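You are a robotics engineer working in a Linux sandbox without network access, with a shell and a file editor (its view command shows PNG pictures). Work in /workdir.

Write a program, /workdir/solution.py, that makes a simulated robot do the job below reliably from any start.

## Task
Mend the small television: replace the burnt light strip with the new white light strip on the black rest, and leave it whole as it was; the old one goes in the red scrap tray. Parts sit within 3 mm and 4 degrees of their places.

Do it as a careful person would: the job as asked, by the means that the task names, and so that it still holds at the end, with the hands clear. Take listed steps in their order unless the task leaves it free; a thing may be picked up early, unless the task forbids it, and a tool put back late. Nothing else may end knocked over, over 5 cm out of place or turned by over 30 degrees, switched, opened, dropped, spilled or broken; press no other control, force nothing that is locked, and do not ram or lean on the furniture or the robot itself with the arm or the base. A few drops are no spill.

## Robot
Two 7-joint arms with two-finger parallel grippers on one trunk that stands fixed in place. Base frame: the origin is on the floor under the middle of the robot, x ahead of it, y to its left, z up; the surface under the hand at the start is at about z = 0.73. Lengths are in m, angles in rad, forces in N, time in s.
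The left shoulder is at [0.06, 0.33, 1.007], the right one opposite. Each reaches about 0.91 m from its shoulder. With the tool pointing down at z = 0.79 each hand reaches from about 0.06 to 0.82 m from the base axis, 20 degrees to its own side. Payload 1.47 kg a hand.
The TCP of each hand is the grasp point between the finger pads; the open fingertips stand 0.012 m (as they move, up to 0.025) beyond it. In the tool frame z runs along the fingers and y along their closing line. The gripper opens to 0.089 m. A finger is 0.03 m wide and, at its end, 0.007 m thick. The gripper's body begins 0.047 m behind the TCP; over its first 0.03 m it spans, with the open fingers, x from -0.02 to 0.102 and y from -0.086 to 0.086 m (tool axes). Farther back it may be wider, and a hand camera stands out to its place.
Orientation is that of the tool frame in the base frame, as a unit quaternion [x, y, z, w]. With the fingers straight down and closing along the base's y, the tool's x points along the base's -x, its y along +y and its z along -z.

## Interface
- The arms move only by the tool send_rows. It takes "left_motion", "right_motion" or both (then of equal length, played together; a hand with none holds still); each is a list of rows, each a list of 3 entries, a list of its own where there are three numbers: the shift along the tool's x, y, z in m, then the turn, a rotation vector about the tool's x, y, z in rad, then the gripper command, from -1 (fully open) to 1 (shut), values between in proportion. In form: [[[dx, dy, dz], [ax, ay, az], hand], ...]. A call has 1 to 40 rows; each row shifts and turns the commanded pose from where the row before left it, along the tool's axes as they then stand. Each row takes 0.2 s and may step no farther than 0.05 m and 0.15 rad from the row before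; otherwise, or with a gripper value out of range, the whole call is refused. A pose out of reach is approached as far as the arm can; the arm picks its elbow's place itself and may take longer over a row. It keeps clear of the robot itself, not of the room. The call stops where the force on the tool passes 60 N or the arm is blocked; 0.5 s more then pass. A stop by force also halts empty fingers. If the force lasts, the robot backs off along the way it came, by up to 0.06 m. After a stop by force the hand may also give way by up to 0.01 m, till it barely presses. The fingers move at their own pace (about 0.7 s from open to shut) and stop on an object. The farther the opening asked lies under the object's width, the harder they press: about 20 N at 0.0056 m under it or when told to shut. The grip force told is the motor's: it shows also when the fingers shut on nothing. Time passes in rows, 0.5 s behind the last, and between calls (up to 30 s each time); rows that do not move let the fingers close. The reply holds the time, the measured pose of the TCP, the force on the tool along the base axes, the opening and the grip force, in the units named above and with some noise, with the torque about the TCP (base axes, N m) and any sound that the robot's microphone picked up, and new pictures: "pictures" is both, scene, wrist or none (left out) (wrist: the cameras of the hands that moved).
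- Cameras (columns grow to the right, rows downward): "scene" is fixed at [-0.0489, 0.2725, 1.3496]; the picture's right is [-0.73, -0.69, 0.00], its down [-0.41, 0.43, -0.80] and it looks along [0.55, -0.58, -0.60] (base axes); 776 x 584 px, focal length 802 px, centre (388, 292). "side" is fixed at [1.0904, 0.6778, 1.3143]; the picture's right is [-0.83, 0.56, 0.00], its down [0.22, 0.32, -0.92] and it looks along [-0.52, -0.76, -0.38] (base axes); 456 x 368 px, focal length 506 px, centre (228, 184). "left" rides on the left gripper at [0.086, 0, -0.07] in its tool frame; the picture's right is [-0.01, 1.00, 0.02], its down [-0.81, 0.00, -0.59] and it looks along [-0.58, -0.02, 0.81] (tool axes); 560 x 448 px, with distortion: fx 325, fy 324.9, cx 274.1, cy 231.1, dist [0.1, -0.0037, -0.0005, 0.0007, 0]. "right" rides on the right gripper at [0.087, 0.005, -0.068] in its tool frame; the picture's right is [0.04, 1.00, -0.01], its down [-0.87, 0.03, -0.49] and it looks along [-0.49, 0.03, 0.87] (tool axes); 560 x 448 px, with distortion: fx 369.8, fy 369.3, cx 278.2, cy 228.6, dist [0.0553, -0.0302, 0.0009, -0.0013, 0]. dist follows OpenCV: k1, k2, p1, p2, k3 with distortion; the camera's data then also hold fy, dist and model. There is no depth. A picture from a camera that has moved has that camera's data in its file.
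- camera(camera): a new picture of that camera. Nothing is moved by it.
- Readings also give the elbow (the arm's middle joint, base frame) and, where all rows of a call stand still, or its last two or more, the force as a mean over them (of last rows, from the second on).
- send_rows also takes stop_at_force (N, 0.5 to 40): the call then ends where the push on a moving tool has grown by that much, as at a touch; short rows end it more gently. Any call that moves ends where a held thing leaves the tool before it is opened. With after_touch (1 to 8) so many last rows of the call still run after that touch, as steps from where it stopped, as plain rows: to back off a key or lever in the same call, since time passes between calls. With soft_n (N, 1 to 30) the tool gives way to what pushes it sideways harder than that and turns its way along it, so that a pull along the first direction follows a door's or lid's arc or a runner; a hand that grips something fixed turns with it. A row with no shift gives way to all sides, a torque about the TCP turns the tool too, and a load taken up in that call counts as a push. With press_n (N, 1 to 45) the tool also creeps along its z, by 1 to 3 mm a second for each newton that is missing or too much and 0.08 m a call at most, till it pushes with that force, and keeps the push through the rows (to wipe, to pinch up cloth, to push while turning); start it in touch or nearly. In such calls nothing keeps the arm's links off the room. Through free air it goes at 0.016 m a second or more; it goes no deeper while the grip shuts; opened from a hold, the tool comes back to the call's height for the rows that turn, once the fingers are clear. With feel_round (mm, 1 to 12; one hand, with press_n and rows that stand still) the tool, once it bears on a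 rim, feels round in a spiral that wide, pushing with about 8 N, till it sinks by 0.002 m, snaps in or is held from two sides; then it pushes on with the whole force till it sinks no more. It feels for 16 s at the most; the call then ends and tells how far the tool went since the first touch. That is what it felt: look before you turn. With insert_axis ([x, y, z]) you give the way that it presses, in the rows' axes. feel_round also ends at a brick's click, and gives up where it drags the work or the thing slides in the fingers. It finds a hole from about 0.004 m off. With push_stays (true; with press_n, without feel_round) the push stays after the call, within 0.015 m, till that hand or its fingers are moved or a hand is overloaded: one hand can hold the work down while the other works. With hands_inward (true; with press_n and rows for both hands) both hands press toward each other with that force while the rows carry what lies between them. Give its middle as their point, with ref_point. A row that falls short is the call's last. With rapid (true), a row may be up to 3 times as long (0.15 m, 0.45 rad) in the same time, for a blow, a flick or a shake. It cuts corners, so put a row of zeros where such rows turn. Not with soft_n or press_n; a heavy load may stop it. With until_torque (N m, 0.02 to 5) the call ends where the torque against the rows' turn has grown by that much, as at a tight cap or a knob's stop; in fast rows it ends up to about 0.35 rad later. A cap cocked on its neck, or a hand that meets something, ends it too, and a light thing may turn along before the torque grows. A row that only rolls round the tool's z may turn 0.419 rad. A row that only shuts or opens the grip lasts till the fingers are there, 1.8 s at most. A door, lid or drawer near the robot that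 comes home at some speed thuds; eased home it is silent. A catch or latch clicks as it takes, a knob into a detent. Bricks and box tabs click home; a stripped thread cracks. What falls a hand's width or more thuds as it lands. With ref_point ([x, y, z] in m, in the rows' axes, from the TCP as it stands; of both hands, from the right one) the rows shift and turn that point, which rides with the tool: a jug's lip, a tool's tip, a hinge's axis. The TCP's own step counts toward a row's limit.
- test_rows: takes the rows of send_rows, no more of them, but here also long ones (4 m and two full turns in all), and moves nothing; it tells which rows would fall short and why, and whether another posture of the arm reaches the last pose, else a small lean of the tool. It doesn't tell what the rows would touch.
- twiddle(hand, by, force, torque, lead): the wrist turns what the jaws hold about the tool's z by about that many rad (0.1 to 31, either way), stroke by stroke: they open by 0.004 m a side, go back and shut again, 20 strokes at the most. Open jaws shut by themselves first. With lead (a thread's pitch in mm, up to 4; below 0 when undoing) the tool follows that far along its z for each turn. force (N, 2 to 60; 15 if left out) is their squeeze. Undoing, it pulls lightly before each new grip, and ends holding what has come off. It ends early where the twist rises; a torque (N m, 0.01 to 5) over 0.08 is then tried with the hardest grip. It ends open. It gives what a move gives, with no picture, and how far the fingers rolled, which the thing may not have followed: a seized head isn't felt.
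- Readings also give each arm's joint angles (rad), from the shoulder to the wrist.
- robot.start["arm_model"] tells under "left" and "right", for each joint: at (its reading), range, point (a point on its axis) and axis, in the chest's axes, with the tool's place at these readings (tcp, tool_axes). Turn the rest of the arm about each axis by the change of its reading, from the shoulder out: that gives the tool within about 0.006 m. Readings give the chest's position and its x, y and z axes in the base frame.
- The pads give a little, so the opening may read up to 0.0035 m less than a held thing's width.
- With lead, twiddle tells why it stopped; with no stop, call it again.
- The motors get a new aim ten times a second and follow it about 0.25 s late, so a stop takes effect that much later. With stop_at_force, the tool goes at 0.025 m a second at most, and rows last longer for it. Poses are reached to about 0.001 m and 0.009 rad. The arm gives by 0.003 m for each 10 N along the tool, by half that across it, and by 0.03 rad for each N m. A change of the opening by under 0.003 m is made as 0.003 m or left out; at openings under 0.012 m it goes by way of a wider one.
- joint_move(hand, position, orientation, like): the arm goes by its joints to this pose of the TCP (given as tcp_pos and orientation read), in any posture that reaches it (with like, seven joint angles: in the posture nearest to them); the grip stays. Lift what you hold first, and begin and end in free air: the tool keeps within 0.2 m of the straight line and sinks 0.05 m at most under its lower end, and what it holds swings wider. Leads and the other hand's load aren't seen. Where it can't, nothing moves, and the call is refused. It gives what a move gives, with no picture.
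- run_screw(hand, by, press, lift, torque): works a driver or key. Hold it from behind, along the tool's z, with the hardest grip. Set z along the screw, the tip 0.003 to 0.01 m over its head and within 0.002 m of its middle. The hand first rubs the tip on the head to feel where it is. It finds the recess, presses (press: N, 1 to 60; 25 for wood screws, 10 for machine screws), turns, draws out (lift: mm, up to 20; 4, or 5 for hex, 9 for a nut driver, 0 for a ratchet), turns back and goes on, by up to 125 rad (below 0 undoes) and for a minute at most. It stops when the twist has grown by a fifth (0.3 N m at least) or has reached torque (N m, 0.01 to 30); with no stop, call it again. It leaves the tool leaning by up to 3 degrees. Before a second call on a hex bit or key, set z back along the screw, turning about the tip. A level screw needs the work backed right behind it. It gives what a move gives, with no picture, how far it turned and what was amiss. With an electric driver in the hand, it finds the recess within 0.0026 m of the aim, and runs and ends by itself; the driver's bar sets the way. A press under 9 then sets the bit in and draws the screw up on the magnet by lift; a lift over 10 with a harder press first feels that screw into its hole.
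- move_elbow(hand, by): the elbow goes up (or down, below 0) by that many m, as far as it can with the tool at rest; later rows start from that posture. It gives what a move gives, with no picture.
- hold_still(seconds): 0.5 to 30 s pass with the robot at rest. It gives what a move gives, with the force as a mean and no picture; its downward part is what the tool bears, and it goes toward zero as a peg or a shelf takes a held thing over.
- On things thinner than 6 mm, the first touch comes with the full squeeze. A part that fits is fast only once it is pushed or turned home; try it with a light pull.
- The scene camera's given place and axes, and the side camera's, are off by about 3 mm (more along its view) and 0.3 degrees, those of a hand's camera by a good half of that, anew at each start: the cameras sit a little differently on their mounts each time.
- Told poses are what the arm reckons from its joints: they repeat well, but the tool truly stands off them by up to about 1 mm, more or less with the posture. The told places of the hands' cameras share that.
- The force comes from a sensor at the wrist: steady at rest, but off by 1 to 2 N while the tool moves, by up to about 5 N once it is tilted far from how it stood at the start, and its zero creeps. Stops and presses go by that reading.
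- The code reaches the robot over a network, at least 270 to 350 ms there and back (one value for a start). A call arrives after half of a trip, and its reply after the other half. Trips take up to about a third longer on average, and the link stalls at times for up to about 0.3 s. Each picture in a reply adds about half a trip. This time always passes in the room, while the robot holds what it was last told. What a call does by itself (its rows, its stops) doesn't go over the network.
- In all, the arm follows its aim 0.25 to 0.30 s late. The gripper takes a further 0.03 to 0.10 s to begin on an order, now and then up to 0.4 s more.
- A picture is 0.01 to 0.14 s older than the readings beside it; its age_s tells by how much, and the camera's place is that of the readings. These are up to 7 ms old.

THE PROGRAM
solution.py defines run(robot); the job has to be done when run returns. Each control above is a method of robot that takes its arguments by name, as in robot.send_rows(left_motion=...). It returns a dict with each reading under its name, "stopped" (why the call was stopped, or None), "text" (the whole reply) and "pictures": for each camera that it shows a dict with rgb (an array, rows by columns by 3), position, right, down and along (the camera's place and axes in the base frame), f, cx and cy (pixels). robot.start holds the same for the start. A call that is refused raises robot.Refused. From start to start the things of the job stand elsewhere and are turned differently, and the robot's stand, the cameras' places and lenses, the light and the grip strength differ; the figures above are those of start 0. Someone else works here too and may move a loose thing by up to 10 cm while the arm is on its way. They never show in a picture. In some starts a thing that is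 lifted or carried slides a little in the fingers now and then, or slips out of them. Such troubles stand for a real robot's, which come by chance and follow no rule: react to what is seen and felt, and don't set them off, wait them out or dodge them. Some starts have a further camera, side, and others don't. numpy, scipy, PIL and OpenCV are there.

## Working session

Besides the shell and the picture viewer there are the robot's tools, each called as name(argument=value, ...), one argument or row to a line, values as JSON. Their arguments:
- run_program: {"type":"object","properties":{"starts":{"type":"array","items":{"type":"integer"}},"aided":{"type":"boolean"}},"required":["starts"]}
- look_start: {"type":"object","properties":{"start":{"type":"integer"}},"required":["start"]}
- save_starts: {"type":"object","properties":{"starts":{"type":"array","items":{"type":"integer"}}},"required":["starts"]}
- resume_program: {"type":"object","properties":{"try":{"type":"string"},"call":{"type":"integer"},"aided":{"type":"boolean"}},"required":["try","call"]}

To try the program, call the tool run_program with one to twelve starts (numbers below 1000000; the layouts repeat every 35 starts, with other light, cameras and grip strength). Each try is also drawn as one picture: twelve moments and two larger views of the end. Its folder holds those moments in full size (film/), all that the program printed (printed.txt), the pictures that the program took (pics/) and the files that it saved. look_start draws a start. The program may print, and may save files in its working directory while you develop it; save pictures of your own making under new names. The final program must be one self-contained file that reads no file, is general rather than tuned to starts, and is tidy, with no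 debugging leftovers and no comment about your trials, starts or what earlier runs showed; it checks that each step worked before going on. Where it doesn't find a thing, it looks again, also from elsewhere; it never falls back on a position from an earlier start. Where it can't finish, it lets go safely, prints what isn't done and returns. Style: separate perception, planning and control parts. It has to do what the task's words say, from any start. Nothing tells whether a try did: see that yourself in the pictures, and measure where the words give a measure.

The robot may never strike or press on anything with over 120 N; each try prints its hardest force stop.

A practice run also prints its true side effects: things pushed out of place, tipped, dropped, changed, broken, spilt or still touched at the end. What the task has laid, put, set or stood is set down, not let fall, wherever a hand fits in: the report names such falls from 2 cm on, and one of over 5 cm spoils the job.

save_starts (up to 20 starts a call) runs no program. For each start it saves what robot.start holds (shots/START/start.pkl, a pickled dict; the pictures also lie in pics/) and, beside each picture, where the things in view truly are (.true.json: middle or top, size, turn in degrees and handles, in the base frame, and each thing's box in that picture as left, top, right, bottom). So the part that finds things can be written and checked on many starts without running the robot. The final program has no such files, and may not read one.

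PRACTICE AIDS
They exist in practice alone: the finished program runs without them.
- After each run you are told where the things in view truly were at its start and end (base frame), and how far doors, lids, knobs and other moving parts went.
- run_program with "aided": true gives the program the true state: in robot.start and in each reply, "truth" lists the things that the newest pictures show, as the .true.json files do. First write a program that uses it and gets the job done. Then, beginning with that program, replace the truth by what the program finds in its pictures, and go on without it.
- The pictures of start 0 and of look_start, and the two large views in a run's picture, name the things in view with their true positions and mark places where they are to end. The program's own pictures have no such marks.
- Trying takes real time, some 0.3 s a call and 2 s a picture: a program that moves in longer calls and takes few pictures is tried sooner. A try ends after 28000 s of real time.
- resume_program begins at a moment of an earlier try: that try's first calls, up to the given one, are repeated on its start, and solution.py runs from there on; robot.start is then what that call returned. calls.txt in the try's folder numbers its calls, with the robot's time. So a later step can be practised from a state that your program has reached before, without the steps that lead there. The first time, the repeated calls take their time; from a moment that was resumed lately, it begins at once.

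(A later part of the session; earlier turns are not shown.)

```bash
cd /workdir && cat src/10_geometry.py src/20_view.py; cat build.py; cat dev/sub.py dev/env.py dev/all.sh
```

```text
import contextlib
import functools
import itertools
from dataclasses import dataclass

import cv2
import numpy as np
from scipy import fft
from scipy.spatial import ConvexHull
from scipy.spatial.distance import cdist
from scipy.spatial.transform import Rotation

# =============================================================================
# Geometry: poses are 4 x 4 matrices, lengths are in m
# =============================================================================

X, Y, Z = np.eye(3)
HANDS = ("left", "right")
SIDE = {"left": 1.0, "right": -1.0}
OTHER = {"left": "right", "right": "left"}
FULL_OPENING = 0.0889
FINGER_HALF_WIDTH = 0.015


def pose_of(rotation, position):
    pose = np.eye(4)
    pose[:3, :3], pose[:3, 3] = rotation, position
    return pose


def shift(x=0.0, y=0.0, z=0.0):
    return pose_of(np.eye(3), (x, y, z))


def turn(axis, angle=1.0):
    return pose_of(cv2.Rodrigues(np.asarray(axis, float) * angle)[0], (0, 0, 0))


def inverse(pose):
    return pose_of(pose[:3, :3].T, -pose[:3, :3].T @ pose[:3, 3])


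def apply(pose, points):
    return np.asarray(points) @ pose[:3, :3].T + pose[:3, 3]


def rotation_vector(rotation):
    return Rotation.from_matrix(rotation[:3, :3]).as_rotvec()


def yaw_of(pose):
    return np.arctan2(-pose[0, 1], pose[1, 1])


def tilt_of(pose):
    return np.arccos(np.clip(pose[2, 2], -1, 1))


def level(position, yaw):
    return shift(*position) @ turn(Z, yaw)


def unit(vectors):
    return vectors / np.maximum(np.linalg.norm(vectors, axis=-1, keepdims=True), 1e-12)


def difference(pose, other):
    """Distance and angle between two poses."""
    return (np.linalg.norm(pose[:3, 3] - other[:3, 3]),
            np.linalg.norm(rotation_vector(inverse(pose) @ other)))


def facing(pose, like):
    """Of the two alike-looking poses of a symmetric part, the one turned most like `like`."""
    return pose if pose[:3, 1] @ like[:3, 1] >= 0 else pose @ turn(Z, np.pi)


def raised(pose, height):
    return shift(z=height) @ pose


def between(pose, other, share):
    turned = pose @ turn(rotation_vector(inverse(pose) @ other), share)
    return pose_of(turned[:3, :3], (1 - share) * pose[:3, 3] + share * other[:3, 3])


def steps_between(pose, other, count):
    return [between(pose, other, share) for share in np.linspace(0, 1, count + 1)]


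def box_corners(xs, ys, zs):
    return np.array(list(itertools.product(xs, ys, zs)), float)


def box_surface(box, spacing):
    """Points all over the faces of an (xs, ys, zs) box."""
    points = box_corners(*(np.linspace(low, high, int((high - low) / spacing) + 2) for low, high in box))
    return points[np.isclose(points[:, :, None], np.array(box)).any((1, 2))]


def grown(box, margin):
    return np.array(box) + (-margin, margin)


def tip_length(opening):
    """How far the fingertips stand beyond the TCP; they swing on 55 mm links."""
    return np.sqrt(0.055 ** 2 - (opening / 2 - 0.009) ** 2) - 0.030


def hand_boxes(opening):
    """A hand's shape in the tool frame as (xs, ys, zs) boxes: six for the fingers, then camera and body."""
    pad, tip, half = opening / 2, tip_length(opening), FINGER_HALF_WIDTH
    fingers = [((-half, half), sorted((side * pad, side * (pad + thickness))), zs) for side in (1, -1)
               for thickness, zs in ((0.007, (tip - 0.018, tip)), (0.015, (tip - 0.04, tip - 0.018)),
                                     (0.042, (-0.077, tip - 0.04)))]
    return fingers + [((0.055, 0.115), (-0.028, 0.028), (-0.11, -0.05)), ((0.04, 0.1), (-0.02, 0.02), (-0.17, -0.11)),
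                      ((-0.06, 0.04), (-0.065, 0.065), (-0.18, -0.077)), ((-0.02, 0.02), (-0.05, 0.05), (-0.077, -0.047))]


@functools.lru_cache
def hand_points(opening, spacing):
    return np.vstack([box_surface(box, spacing) for box in hand_boxes(opening)])


def downward(yaw, lean=0.0):
    """A tool that points down, leaning about its closing line; a positive lean lifts the camera's side."""
    return turn(Z, yaw) @ turn(Y, np.pi + lean)


class Trouble(Exception):
    """A step can't be done, or it didn't work."""


# =============================================================================
# Perception
# =============================================================================

class View:
    """One picture with its camera; a hand's picture also knows the tool's pose and opening."""

    def __init__(self, picture, tool=None, opening=None, mount_error=np.eye(4)):
        self.rgb = np.asarray(picture["rgb"], np.float32)
        self.tool, self.opening = tool, opening
        axes = np.column_stack([picture[key] for key in ("right", "down", "along")])
        self.camera = pose_of(Rotation.from_matrix(axes).as_matrix(), picture["position"])
        self.focal = np.array([picture["f"], picture.get("fy", picture["f"])], float)
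        self.centre = np.array([picture["cx"], picture["cy"]], float) - 0.5
        self.distortion = np.array(picture.get("dist", np.zeros(5)), float)
        self.open_area = np.zeros(self.rgb.shape[:2], np.uint8)
        self.open_area[4:-4, 4:-4] = 1
        self._channels = {}
        if tool is not None:
            self.camera = tool @ mount_error @ inverse(tool) @ self.camera
            for box in hand_boxes(opening)[:6]:
                self.hide(apply(tool, box_corners(*grown(box, 0.001))))

    @property
    def eye(self):
        return self.camera[:3, 3]

    def project(self, points, camera=None):
        """Pixels of points; those well outside the field of view land far off the picture."""
        local = apply(inverse(self.camera if camera is None else camera), points)
        depth = np.maximum(local[..., 2], 1e-3)
        x, y = np.clip(local[..., 0] / depth, -5, 5), np.clip(local[..., 1] / depth, -5, 5)
        k1, k2, p1, p2, k3 = self.distortion
        r2 = np.minimum(x * x + y * y, 1.7)
        radial = 1 + r2 * (k1 + r2 * (k2 + r2 * k3))
        bent = np.stack([x * radial + 2 * p1 * x * y + p2 * (r2 + 2 * x * x),
                         y * radial + 2 * p2 * x * y + p1 * (r2 + 2 * y * y)], -1)
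        return bent * self.focal + self.centre

    def on_plane(self, pixel, height):
        """The point at this height that a pixel shows."""
        bent = ((np.asarray(pixel, float) - self.centre) / self.focal).reshape(1, 1, 2)
        straight = cv2.undistortPoints(bent, np.eye(3), self.distortion).ravel()
        ray = self.camera[:3, :3] @ np.append(straight, 1.0)
        return self.eye + ray * (height - self.eye[2]) / ray[2]

    def hide(self, corners):
        """Leave out of all measurements what a convex body covers."""
        hull = cv2.convexHull(np.rint(self.project(corners)).astype(np.int32))
        cv2.fillConvexPoly(self.open_area, hull, 0)

    def hide_balls(self, balls):
        depths = apply(inverse(self.camera), balls[:, :3])[:, 2]
        for pixel, radius, depth in zip(self.project(balls[:, :3]), balls[:, 3], depths):
            if depth > radius:
                cv2.circle(self.open_area, np.rint(pixel).astype(int).tolist(), int(self.focal[0] * radius / depth), 0, -1)

    def frames(self, points, camera=None, border=12):
        """Whether all the points lie inside the picture."""
        pixels = self.project(points, camera)
        return bool(np.all((pixels > border) & (pixels < np.array(self.open_area.shape[::-1]) - border)))

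    def shows(self, pixels):
        rows, columns = self.open_area.shape
        return self.open_area[np.clip(np.rint(pixels[..., 1]), 0, rows - 1).astype(int),
                              np.clip(np.rint(pixels[..., 0]), 0, columns - 1).astype(int)] > 0

    def channel(self, weights):
        """A mix of the logarithms of red, green and blue, so that the exposure drops out of its steps."""
        if weights not in self._channels:
            self._channels[weights] = np.log(self.rgb + 20) @ np.float32(weights)
        return self._channels[weights]


def sample(image, pixels):
    flat = pixels.reshape(len(pixels), -1, 2).astype(np.float32)
    values = cv2.remap(image, flat, None, cv2.INTER_LINEAR, borderMode=cv2.BORDER_REPLICATE)
    return values.reshape(pixels.shape[:-1] + image.shape[2:])


BRIGHTNESS, REDNESS, BLUENESS = (0.3, 0.4, 0.3), (1.0, -1.0, 0.0), (-1.0, 0.0, 1.0)


@dataclass
class Edges:
    """Points on a part's edges, with the edge's direction and the side on which the channel is higher."""
    points: np.ndarray
    tangents: np.ndarray
    uphill: np.ndarray

    def __add__(self, other):
        return Edges(*(np.vstack(pair) for pair in zip(vars(self).values(), vars(other).values())))

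    def __getitem__(self, chosen):
        return Edges(self.points[chosen], self.tangents[chosen], self.uphill[chosen])

    def moved(self, pose):
        return Edges(apply(pose, self.points), self.tangents @ pose[:3, :3].T, self.uphill @ pose[:3, :3].T)


NO_EDGES = Edges(*np.zeros((3, 0, 3)))


def circle(middle, radius, count=10):
    """A level circle round a dark spot."""
    angles = np.arange(count) * 2 * np.pi / count
    outward = np.column_stack([np.cos(angles), np.sin(angles), np.zeros(count)])
    return Edges(middle + radius * outward, np.cross(Z, outward), outward)


def line(start, end, uphill, spacing):
    start, end = np.array(start, float), np.array(end, float)
    count = max(2, round(np.linalg.norm(end - start) / spacing))
    points = np.linspace(start, end, count + 2)[1:-1]
    return Edges(points, np.tile(unit(end - start), (count, 1)), np.tile(uphill, (count, 1)).astype(float))


@dataclass
class Matches:
    """Where one view shows a model's edge points, and which of them it could have shown."""
    view: View
    edges: Edges
    pixels: np.ndarray
    normals: np.ndarray
    expected: Edges


def match_edges(view, edges, pose, weights, reach, least_step=0.02):
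    """Look across each edge, `reach` pixels to either side, for a step of the right sign."""
    placed = edges.moved(pose)
    pixels = view.project(placed.points)
    along = unit(view.project(placed.points + 1e-3 * placed.tangents) - pixels)
    normals = along[:, ::-1] * (1, -1)
    normals *= np.sign(np.sum(normals * (view.project(placed.points + 1e-3 * placed.uphill) - pixels), 1))[:, None]
    seen = view.shows(pixels) & view.shows(pixels + reach * normals) & view.shows(pixels - reach * normals)
    edges, pixels, along, normals = edges[seen], pixels[seen], along[seen], normals[seen]
    if not seen.any():
        return Matches(view, edges, pixels, normals, edges)
    offsets = np.arange(-reach - 1.5, reach + 1.6, 0.5)
    grid = (pixels[:, None, None] + offsets[None, :, None, None] * normals[:, None, None]
            + np.arange(-2, 3)[None, None, :, None] * along[:, None, None])
    colours = sample(view.rgb, grid).mean(2)
    ahead, behind, offsets = colours[:, 4:], colours[:, :-4], offsets[2:-2]
    steps = np.log((ahead + 20) / (behind + 20)) @ weights
    is_peak = (steps[:, 1:-1] >= steps[:, :-2]) & (steps[:, 1:-1] >= steps[:, 2:])
    merit = np.sqrt(np.maximum(steps[:, 1:-1], 0)) * is_peak * np.exp(-0.5 * (offsets[1:-1] / reach) ** 2)
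    index, best = np.arange(len(pixels)), merit.argmax(1) + 1
    # The step's middle is taken in plain intensities: logarithms would draw it to the dark side.
    mix = weights / (ahead[index, best] + behind[index, best] + 40)
    slopes = np.einsum("nkc,nc->nk", ahead - behind, mix) * (np.abs(offsets - offsets[best, None]) <= 1.5)
    slopes = np.maximum(slopes - 0.5 * slopes.max(1, keepdims=True), 1e-9)
    found = pixels + normals * (slopes @ offsets / slopes.sum(1))[:, None]
    good = (merit.max(1) > 0) & (steps[index, best] > least_step)
    return Matches(view, edges[good], found[good], normals[good], edges)


def robust_solve(residuals, freedom, prior, tolerance):
    """Gauss-Newton on pixel residuals, with each unknown held near `prior` by its `freedom`."""
    values = np.zeros(len(freedom))
    start = residuals(values)
    jacobian = np.column_stack([(residuals(1e-5 * axis) - start) / 1e-5 for axis in np.eye(len(freedom))])
    stiffness = 1 / np.maximum(freedom, 1e-7) ** 2
    errors = start
    for width in tolerance * np.array([3, 2, 1.5, 1, 1, 1]):
        weighted = jacobian.T / (1 + (errors / width) ** 2) ** 2
        values = np.linalg.solve(weighted @ jacobian + np.diag(stiffness), stiffness * prior - weighted @ start)
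        errors = start + jacobian @ values
    return values, errors


def nudge(values):
    """A small shift, turn and growth as one matrix."""
    return shift(*values[:3]) @ turn(values[3:6]) @ np.diag([1 + values[6]] * 3 + [1])


def pixel_errors(matches, pose):
    return np.concatenate([np.sum((m.view.project(apply(pose, m.edges.points)) - m.pixels) * m.normals, 1)
                           for m in matches])


def finger_outline():
    """The outline of the open fingertips as the hand's own camera sees it, in the tool frame."""
    pad, tip, back, front = FULL_OPENING / 2, 0.0106, -0.0152, 0.0144
    edges = NO_EDGES
    for side in (1, -1):
        inner, outer = side * pad, side * (pad + 0.0071)
        edges += line((-0.011, inner, tip), (0.011, inner, tip), -side * Y, 0.0015)
        edges += line((back, inner, tip - 0.005), (back, inner, tip - 0.022), -side * Y, 0.0015)
        edges += line((front, inner + side * 0.002, tip), (front, outer - side * 0.0006, tip), Z, 0.0007)
        edges += line((0.015, outer, tip - 0.004), (0.015, outer, tip - 0.014), side * Y, 0.0015)
    return edges


def measure_mount_error(pictures, tools):
    """How a hand's camera sits off its told place, from where it sees its own open fingers."""
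    views = [View(picture) for picture in pictures]
    for view, tool in zip(views, tools):
        view.camera = inverse(tool) @ view.camera
    best, best_share = np.eye(4), 0.0
    for depth in (0.0, -0.005, 0.005):
        pose = shift(-0.6 * depth, 0, 0.8 * depth)
        for reach in (14, 8, 4, 2):
            matches = [match_edges(view, finger_outline(), pose, BRIGHTNESS, reach, 0.1) for view in views]
            step, errors = robust_solve(lambda values: pixel_errors(matches, pose @ shift(*values)),
                                        np.full(3, 0.01), np.zeros(3), reach / 3)
            pose = pose @ shift(*step)
        share = np.sum(np.abs(errors) < 0.7) / max(1, sum(len(m.expected.points) for m in matches))
        if share > best_share:
            best, best_share = inverse(pose), share
    return best, best_share


class TopView:
    """A level grid on which pictures are laid out as if seen from straight above."""

    def __init__(self, middle, radius, cell):
        self.cell = cell
        self.xs, self.ys = (middle[i] + np.arange(-radius, radius, cell) for i in (0, 1))

    def pixels(self, view, plane):
        """Pixels of the grid's points; `plane` is the pose of the grid."""
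        xs, ys = np.meshgrid(self.xs, self.ys, indexing="ij")
        return view.project(apply(plane, np.stack([xs, ys, np.zeros_like(xs)], -1)))

    def cells(self, points):
        index = np.rint((np.asarray(points)[..., :2] - (self.xs[0], self.ys[0])) / self.cell).astype(int)
        index = np.clip(index, 0, (len(self.xs) - 1, len(self.ys) - 1))
        return index[..., 0], index[..., 1]

"""build.py [final] | [resume RUN STEP [CALL]] [stop STEP] [extra FILE]"""
import sys,glob,re
a=sys.argv[1:]
s='\n\n\n'.join(open(f).read().strip('\n') for f in sorted(glob.glob('/workdir/src/*.py')))+'\n'
if 'final' not in a:
    res=None
    if 'resume' in a:
        i=a.index('resume'); run,step=a[i+1],int(a[i+2])
        call=int(a[i+3]) if len(a)>i+3 and a[i+3].isdigit() else min(int(re.findall(r'_(\d+)\.pkl',f)[0]) for f in glob.glob(f'/workdir/runs/{run}/state{step}_*.pkl'))
        res=(run,step,call); print(res)
    if 'extra' in a: s+=open(a[a.index('extra')+1]).read()
    s+=f"\nRESUME={res}\nSTOP={int(a[a.index('stop')+1]) if 'stop' in a else None}\n"+open('/workdir/dev/tail.py').read()
open('/workdir/solution.py','w').write(s)
def sub(f,a,b):
    f='/workdir/'+f
    s=open(f).read(); assert s.count(a)==1,(f,a,s.count(a)); open(f,'w').write(s.replace(a,b))

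G='src/10_geometry.py'; V='src/20_view.py'; T='src/30_parts.py'; F='src/35_finding.py'; P='src/40_planning.py'; C='src/50_control.py'; S='src/60_skills.py'; J='src/70_job.py'
def cut(f,a,b,new):
    s=open('/workdir/'+f).read(); i=s.index(a); j=s.index(b,i) if b else len(s); open('/workdir/'+f,'w').write(s[:i]+new+s[j:])
import glob as _g,sys,pickle,time
for _f in sorted(_g.glob('/workdir/src/[1-9]*.py')): exec(compile(open(_f).read(),_f,'exec'))
sys.path.insert(0,'/workdir/dev')
import shots
np.set_printoptions(suppress=True,precision=4,linewidth=170)
def tool_of(d,h): return pose_of(Rotation.from_quat(d[h+'_orientation']).as_matrix(),d[h+'_tcp_pos'])
_M={}
def mount(s,h):
    if (s,h) not in _M:
        d=shots.start(s); _M[s,h]=measure_mount_error([d['pictures'][h]],[tool_of(d,h)])[0]
    return _M[s,h]
def oldview(f,h='right',s=0):
    d=pickle.load(open('/workdir/runs/'+f+'.pkl','rb'))
    return View(d['pic'],tool_of(d['read'],h),d['read'][h+'_gripper_width'],mount(s,h))
def draw(v,part,pose,name,k=2):
    im=cv2.resize(v.rgb.astype(np.uint8)[:,:,::-1],None,fx=k,fy=k,interpolation=cv2.INTER_CUBIC)
    e=part.edges(apply(np.linalg.inv(pose),v.eye))
    for p in v.project(apply(pose,e.points)): cv2.circle(im,tuple(np.rint((p+0.5)*k-0.5).astype(int).tolist()),1,(0,0,255),-1)
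    cv2.imwrite(name,im)
def rep(tag,s): print(tag,s.pose[:3,3],np.degrees([yaw_of(s.pose),s.pose[2,0],s.pose[2,1]]).round(2),round(s.growth,4),s.support,round(s.share,2))
class _U(pickle.Unpickler):
    def persistent_load(s,k): return None if k=='robot' else globals()[k]
def _setstate(s,d): s.__dict__.update(d); s.rgb=s.rgb.astype(np.float32)
View.__setstate__=_setstate
def load(f): return _U(open(_g.glob('/workdir/runs/'+f+'*.pkl')[0],'rb')).load()
cd /workdir; export OMP_NUM_THREADS=1
python dev/plan.py $(seq 0 17) > /tmp/p0.txt 2>&1 & python dev/plan.py $(seq 18 34) > /tmp/p1.txt 2>&1; wait; cat /tmp/p0.txt /tmp/p1.txt > /tmp/p.txt
```

```bash
cd /workdir && cat dev/tail.py; cat dev/plan.py; ls runs | tail -8; ls runs/031_start0 | head -30; cat runs/031_start0/printed.txt | head -60
```

```text
# ----------------------------------------------------------------- development only
import pickle as _pk, time as _time, traceback as _tb
np.set_printoptions(suppress=True, precision=4, linewidth=200)
import builtins as _bi
_LOGF = open('log.txt', 'w')
def print(*a):
    _bi.print(*a, file=_LOGF, flush=True)
    if not str(a[0]).startswith((' ', '==', 'TROUBLE')): _bi.print(*a)
class _Log:
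    def __init__(s, robot, n=0):
        s._r = robot; s.start = robot.start; s.Refused = robot.Refused; s.n = n; s.truth = []; s.t = 0
    def __getattr__(s, name):
        f = getattr(s._r, name)
        def call(**kw):
            try: rep = f(**kw)
            except s.Refused as e:
                print('   REFUSED', name, e); raise
            s.n += 1
            if rep.get('truth') and name == 'camera': s.truth = rep['truth']
            if name != 'camera':
                h = kw.get('hand') or ('left' if 'left_motion' in kw else 'right'); s.t = rep['time_s']
                extra = [l[:150] for l in rep['text'].split('\n') if not l.startswith(('left_', 'right_', 'chest', 'time_s')) and 'joints allow' not in l]
                extra = [('touch' if 'changed by as much' in l else l) for l in extra]
                print('  %d %s %s%s t%.0f p%s F%s w%.4f q3=%.2f q7=%.2f %s' % (s.n, name[:5], h[0], len(kw.get(h + '_motion', [])) or '', rep['time_s'], rep[h + '_tcp_pos'],
                      rep.get(h + '_mean force', rep[h + '_ft_force']), rep[h + '_gripper_width'], rep[h + '_joint angles'][2], rep[h + '_joint angles'][6], extra or ''))
                if 'left_motion' in kw and 'right_motion' in kw: print('          r p%s F%s w%.4f' % (rep['right_tcp_pos'], rep.get('right_mean force', rep['right_ft_force']), rep['right_gripper_width']))
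            return rep
        return call
class _P(_pk.Pickler):
    def persistent_id(s, o):
        if isinstance(o, _Log): return 'robot'
        if isinstance(o, type) and globals().get(o.__name__) is o and o.__module__ == __name__: return o.__name__
class _U(_pk.Unpickler):
    def persistent_load(s, k): return _L if k == 'robot' else globals()[k]
View.__getstate__ = lambda s: {**s.__dict__, 'rgb': s.rgb.astype(np.uint8), '_channels': {}}
def _setstate(s, d): s.__dict__.update(d); s.rgb = s.rgb.astype(np.float32)
View.__setstate__ = _setstate
def _dump(o, name):
    with open(name, 'wb') as f: _P(f).dump(o)
_look = Worker.look
def _look2(s, camera):
    v = _look(s, camera); v.n = _L.n; print('  %d look %s' % (_L.n, camera))
    b = s.bench
    _dump(dict(view=v, truth=_L.truth, parts=b.placed_parts() if b else []), 'v%03d.pkl' % _L.n); return v
Worker.look = _look2
_TRUE = {'screen': 'silver-framed screen', 'diffuser': 'white diffuser panel', 'case': 'small television case', 'burnt strip': 'burnt light strip',
         'new strip': 'white light strip', 'post': 'blue support post', 'scrap tray': 'red scrap tray'}
_best = best_sighting
def best_sighting(part, views, guesses, freedom, slack=0.005, least_share=0.6):
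    s = _best(part, views, guesses, freedom, slack, least_share); ok = s is not None
    if not ok and guesses: s = max((fit(part, views, g, freedom, slack) for g in guesses), key=lambda s: s.support * s.share)
    if s:
        mid = apply(s.pose, (0, 0, (part.top + part.bottom) / 2)); err = ''
        ts = [t for t in _L.truth if t['name'] == _TRUE[part.name]]
        if ts:
            t = min(ts, key=lambda t: np.linalg.norm(mid - t['centre']))
            err = 'ERR %s %.1f' % (((mid - t['centre']) * 1000).round(1), (np.degrees(yaw_of(s.pose)) - t['yaw']) % 180 - 90)
        print('     %s %s %s %s size %.4f n%d %.2f moved %s %s' % ('saw' if ok else 'MISSED', part.name, s.pose[:3, 3], np.degrees([yaw_of(s.pose), s.pose[2, 0], s.pose[2, 1]]).round(1),
              s.growth * part.scale, s.support, s.share, ((s.pose[:3, 3] - guesses[0][:3, 3]) * 1000).round(1), err))
    return s if ok else None
_run, _steps, _Repair = run, Repair.steps, Repair
def run(robot):
    global _L
    _L = _Log(robot, RESUME[2] if RESUME else 0)
    def steps(s):
        def wrap(i, name, step):
            def go():
                print('== step %d %s: call %d t%.0f cpu %.0f' % (i, name, _L.n, _L.t, _time.process_time()))
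                if i: _dump(s, 'state%d_%d.pkl' % (i, _L.n))
                if i == STOP: raise SystemExit
                try: step()
                except Trouble as e:
                    print('TROUBLE', name, '->', e); raise
            return name, go
        return [wrap(i, *x) for i, x in enumerate(_steps(s))][RESUME[1] if RESUME else 0:]
    Repair.steps = steps
    if RESUME:
        old = _U(open('/workdir/runs/%s/state%d_%d.pkl' % RESUME, 'rb')).load()
        Repair.__init__ = lambda s, robot: s.__dict__.update(old.__dict__)
    try: _run(_L)
    except SystemExit: pass
    print('END call %d t%.0f cpu %.0f' % (_L.n, _L.t, _time.process_time()))
exec(open('/workdir/dev/env.py').read())
import os
class Fake:
    """kinematic robot, perfect perception"""
    class Refused(Exception): pass
    def __init__(s,n):
        s.start=shots.start(n); s.r=dict(s.start); s.arms={h:Arm(s.start,h) for h in HANDS}; s.t=0; s.n=0; s.log=[]; s.step=0
    def set(s,h,T,w=None):
        s.r[h+'_tcp_pos']=T[:3,3].tolist(); s.r[h+'_orientation']=Rotation.from_matrix(T[:3,:3]).as_quat().tolist()
        q=s.arms[h].posture(T)
        if q is not None: s.r[h+'_joint angles']=q.tolist()
        elif s.n>4: s.log.append('unreach%d'%s.step)
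        if q is not None and s.R.planner.wall and np.max(s.arms[h].skeleton(q)[:,:2]@s.R.planner.wall[0])>s.R.planner.wall[1]+0.003: s.log.append('WALL')
        if w is not None: s.r[h+'_gripper_width']=w
        g=gap_between(*[s.arms[k].balls(np.array(s.r[k+'_joint angles']),s.r[k+'_gripper_width']) for k in HANDS])
        if g<(-0.02 if s.r['left_gripper_width']==s.r['right_gripper_width']==0.0128 else 0): s.log.append('gap%d %.3f'%(s.step,g))
        s.n+=1
        return {**s.r,'stopped':None,'heard':'pop snap'}
    def send_rows(s,**kw):
        for h in HANDS:
            if h+'_motion' not in kw: continue
            T=tool_of(s.r,h)
            for d,a,g in kw[h+'_motion'][:-3 if 'stop_at_force' in kw and len(kw[h+'_motion'])>3 else None]:
                assert np.linalg.norm(d)<=0.05 and np.linalg.norm(a)<=0.15; T=T@shift(*d)@turn(a); s.t+=0.2
            s.t+=0.9
            rep=s.set(h,T,(1-g)/2*FULL_OPENING if g<1 else 0.0128)
        return rep
    def joint_move(s,hand,position,orientation,like):
        s.t+=3; s.log.append('j'+hand[0]); return s.set(hand,pose_of(Rotation.from_quat(orientation).as_matrix(),position))
    def camera(s,camera):
        s.n+=1; s.log.append('c'+camera[0]); p=dict(s.start['pictures'][camera])
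        if camera in HANDS:
            C=tool_of(s.r,camera)@inverse(tool_of(s.start,camera))@View(p).camera
            p.update(rgb=np.full_like(p['rgb'],100),right=C[:3,0],down=C[:3,1],along=C[:3,2],position=C[:3,3])
        return {'pictures':{camera:p}}
def trial(n,side,jit=0,verbose=False):
    global spot_screen,measure_screen
    rng=np.random.default_rng(n*7+side+1+int(jit*1000))
    th=shots.truth(n); t=th['silver-framed screen']; S=t['size'][0]/0.2654
    P=level((*t['centre'][:2],t['foot_top_z'][1]),np.radians(t['yaw']+90))
    spot_screen=measure_screen=lambda *a:Sighting(P,S,100,1)
    f=Fake(n); R=Repair(f)
    def scan(part,*a,**k):
        t=th['red scrap tray' if isinstance(part,Tray) else 'white light strip']
        return facing(level((*t['centre'][:2],t['centre'][2]-(part.top+part.bottom)/2),np.radians(t['yaw']+90)),P)
    R.scan=scan; R.track=lambda *a,**k:True
    Strip.board_redness=lambda s,v,pose: float(side*(inverse(R.bench.case.pose)@pose)[0,3]>0)
    hover=R.hover
    def hover2(part,*a):
        c=hover(part,*a); hand,grip=c[:2]
        f.log.append('[%s %d/%d]'%(hand[0].upper(),np.degrees(yaw_of(grip)).round(),np.degrees(np.arcsin(grip[2,0])).round())); return c
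    R.hover=hover2
    vo=R.choose_view
    def vo2(points,*a,**k):
        h,T=vo(points,*a,**k); d=(T@R.hands.mounts[h])[:3,3]-points.mean(0)
        if a: f.log.append('W%.2f/%d'%(np.linalg.norm(d),np.degrees(np.arccos(unit(d)[2]))))
        return h,T
    R.choose_view=vo2; f.R=R
    out=[]; t0=time.process_time()
    import io,contextlib
    for name,step in R.steps():
        try:
            with contextlib.redirect_stdout(io.StringIO()): step()
        except Trouble as e: f.log.append('TROUBLE %s: %s'%(name,e)); break
        if name=='take off the screen':
            q=inverse(R.bench.case.pose)@R.bench.screen.pose; f.log.append('park(%.2f %.2f %d)'%(*q[:2,3],np.degrees(yaw_of(q))))
        f.log.append('|'); f.step+=1
    print(n,side,'n%d t%d cpu%d'%(f.n,f.t,time.process_time()-t0),' '.join(x for x in f.log if verbose or x[0] not in 'c|j'),flush=True)
    return R
if __name__=='__main__':
    for n in ([int(x) for x in sys.argv[1:]] or range(35)): trial(n,int(os.environ.get('SIDE',1)))
027_start70
028_start5
028_start7
029_start7
030_start7
031_start0
031_start3
032_start0
calls.txt
film
film.png
log.txt
pics
printed.txt
solution.py
state10_129.pkl
state11_148.pkl
state12_168.pkl
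state13_188.pkl
state1_6.pkl
state2_6.pkl
state3_42.pkl
state4_57.pkl
state5_59.pkl
state6_72.pkl
state7_83.pkl
state8_97.pkl
state9_112.pkl
v002.pkl
v005.pkl
v006.pkl
v009.pkl
v031.pkl
v044.pkl
v048.pkl
v059.pkl
v063.pkl
v074.pkl
short 0.0005234063506109887
seated (np.float64(0.0009023745650734063), np.float64(0.0024587202209120683))
short 0.004668895873385481
click True
short 0.004321406204134348
click True
short -7.616788959219356e-06
seated [ 0.0003 -0.0001  0.0002] [-0.0025 -0.0024 -0.0014]
short 0.000578502637661682
seated [-0.0004 -0.0002  0.0007] [-0.0008 -0.0023 -0.002 ]
click True
END call 208 t401 cpu 21
```

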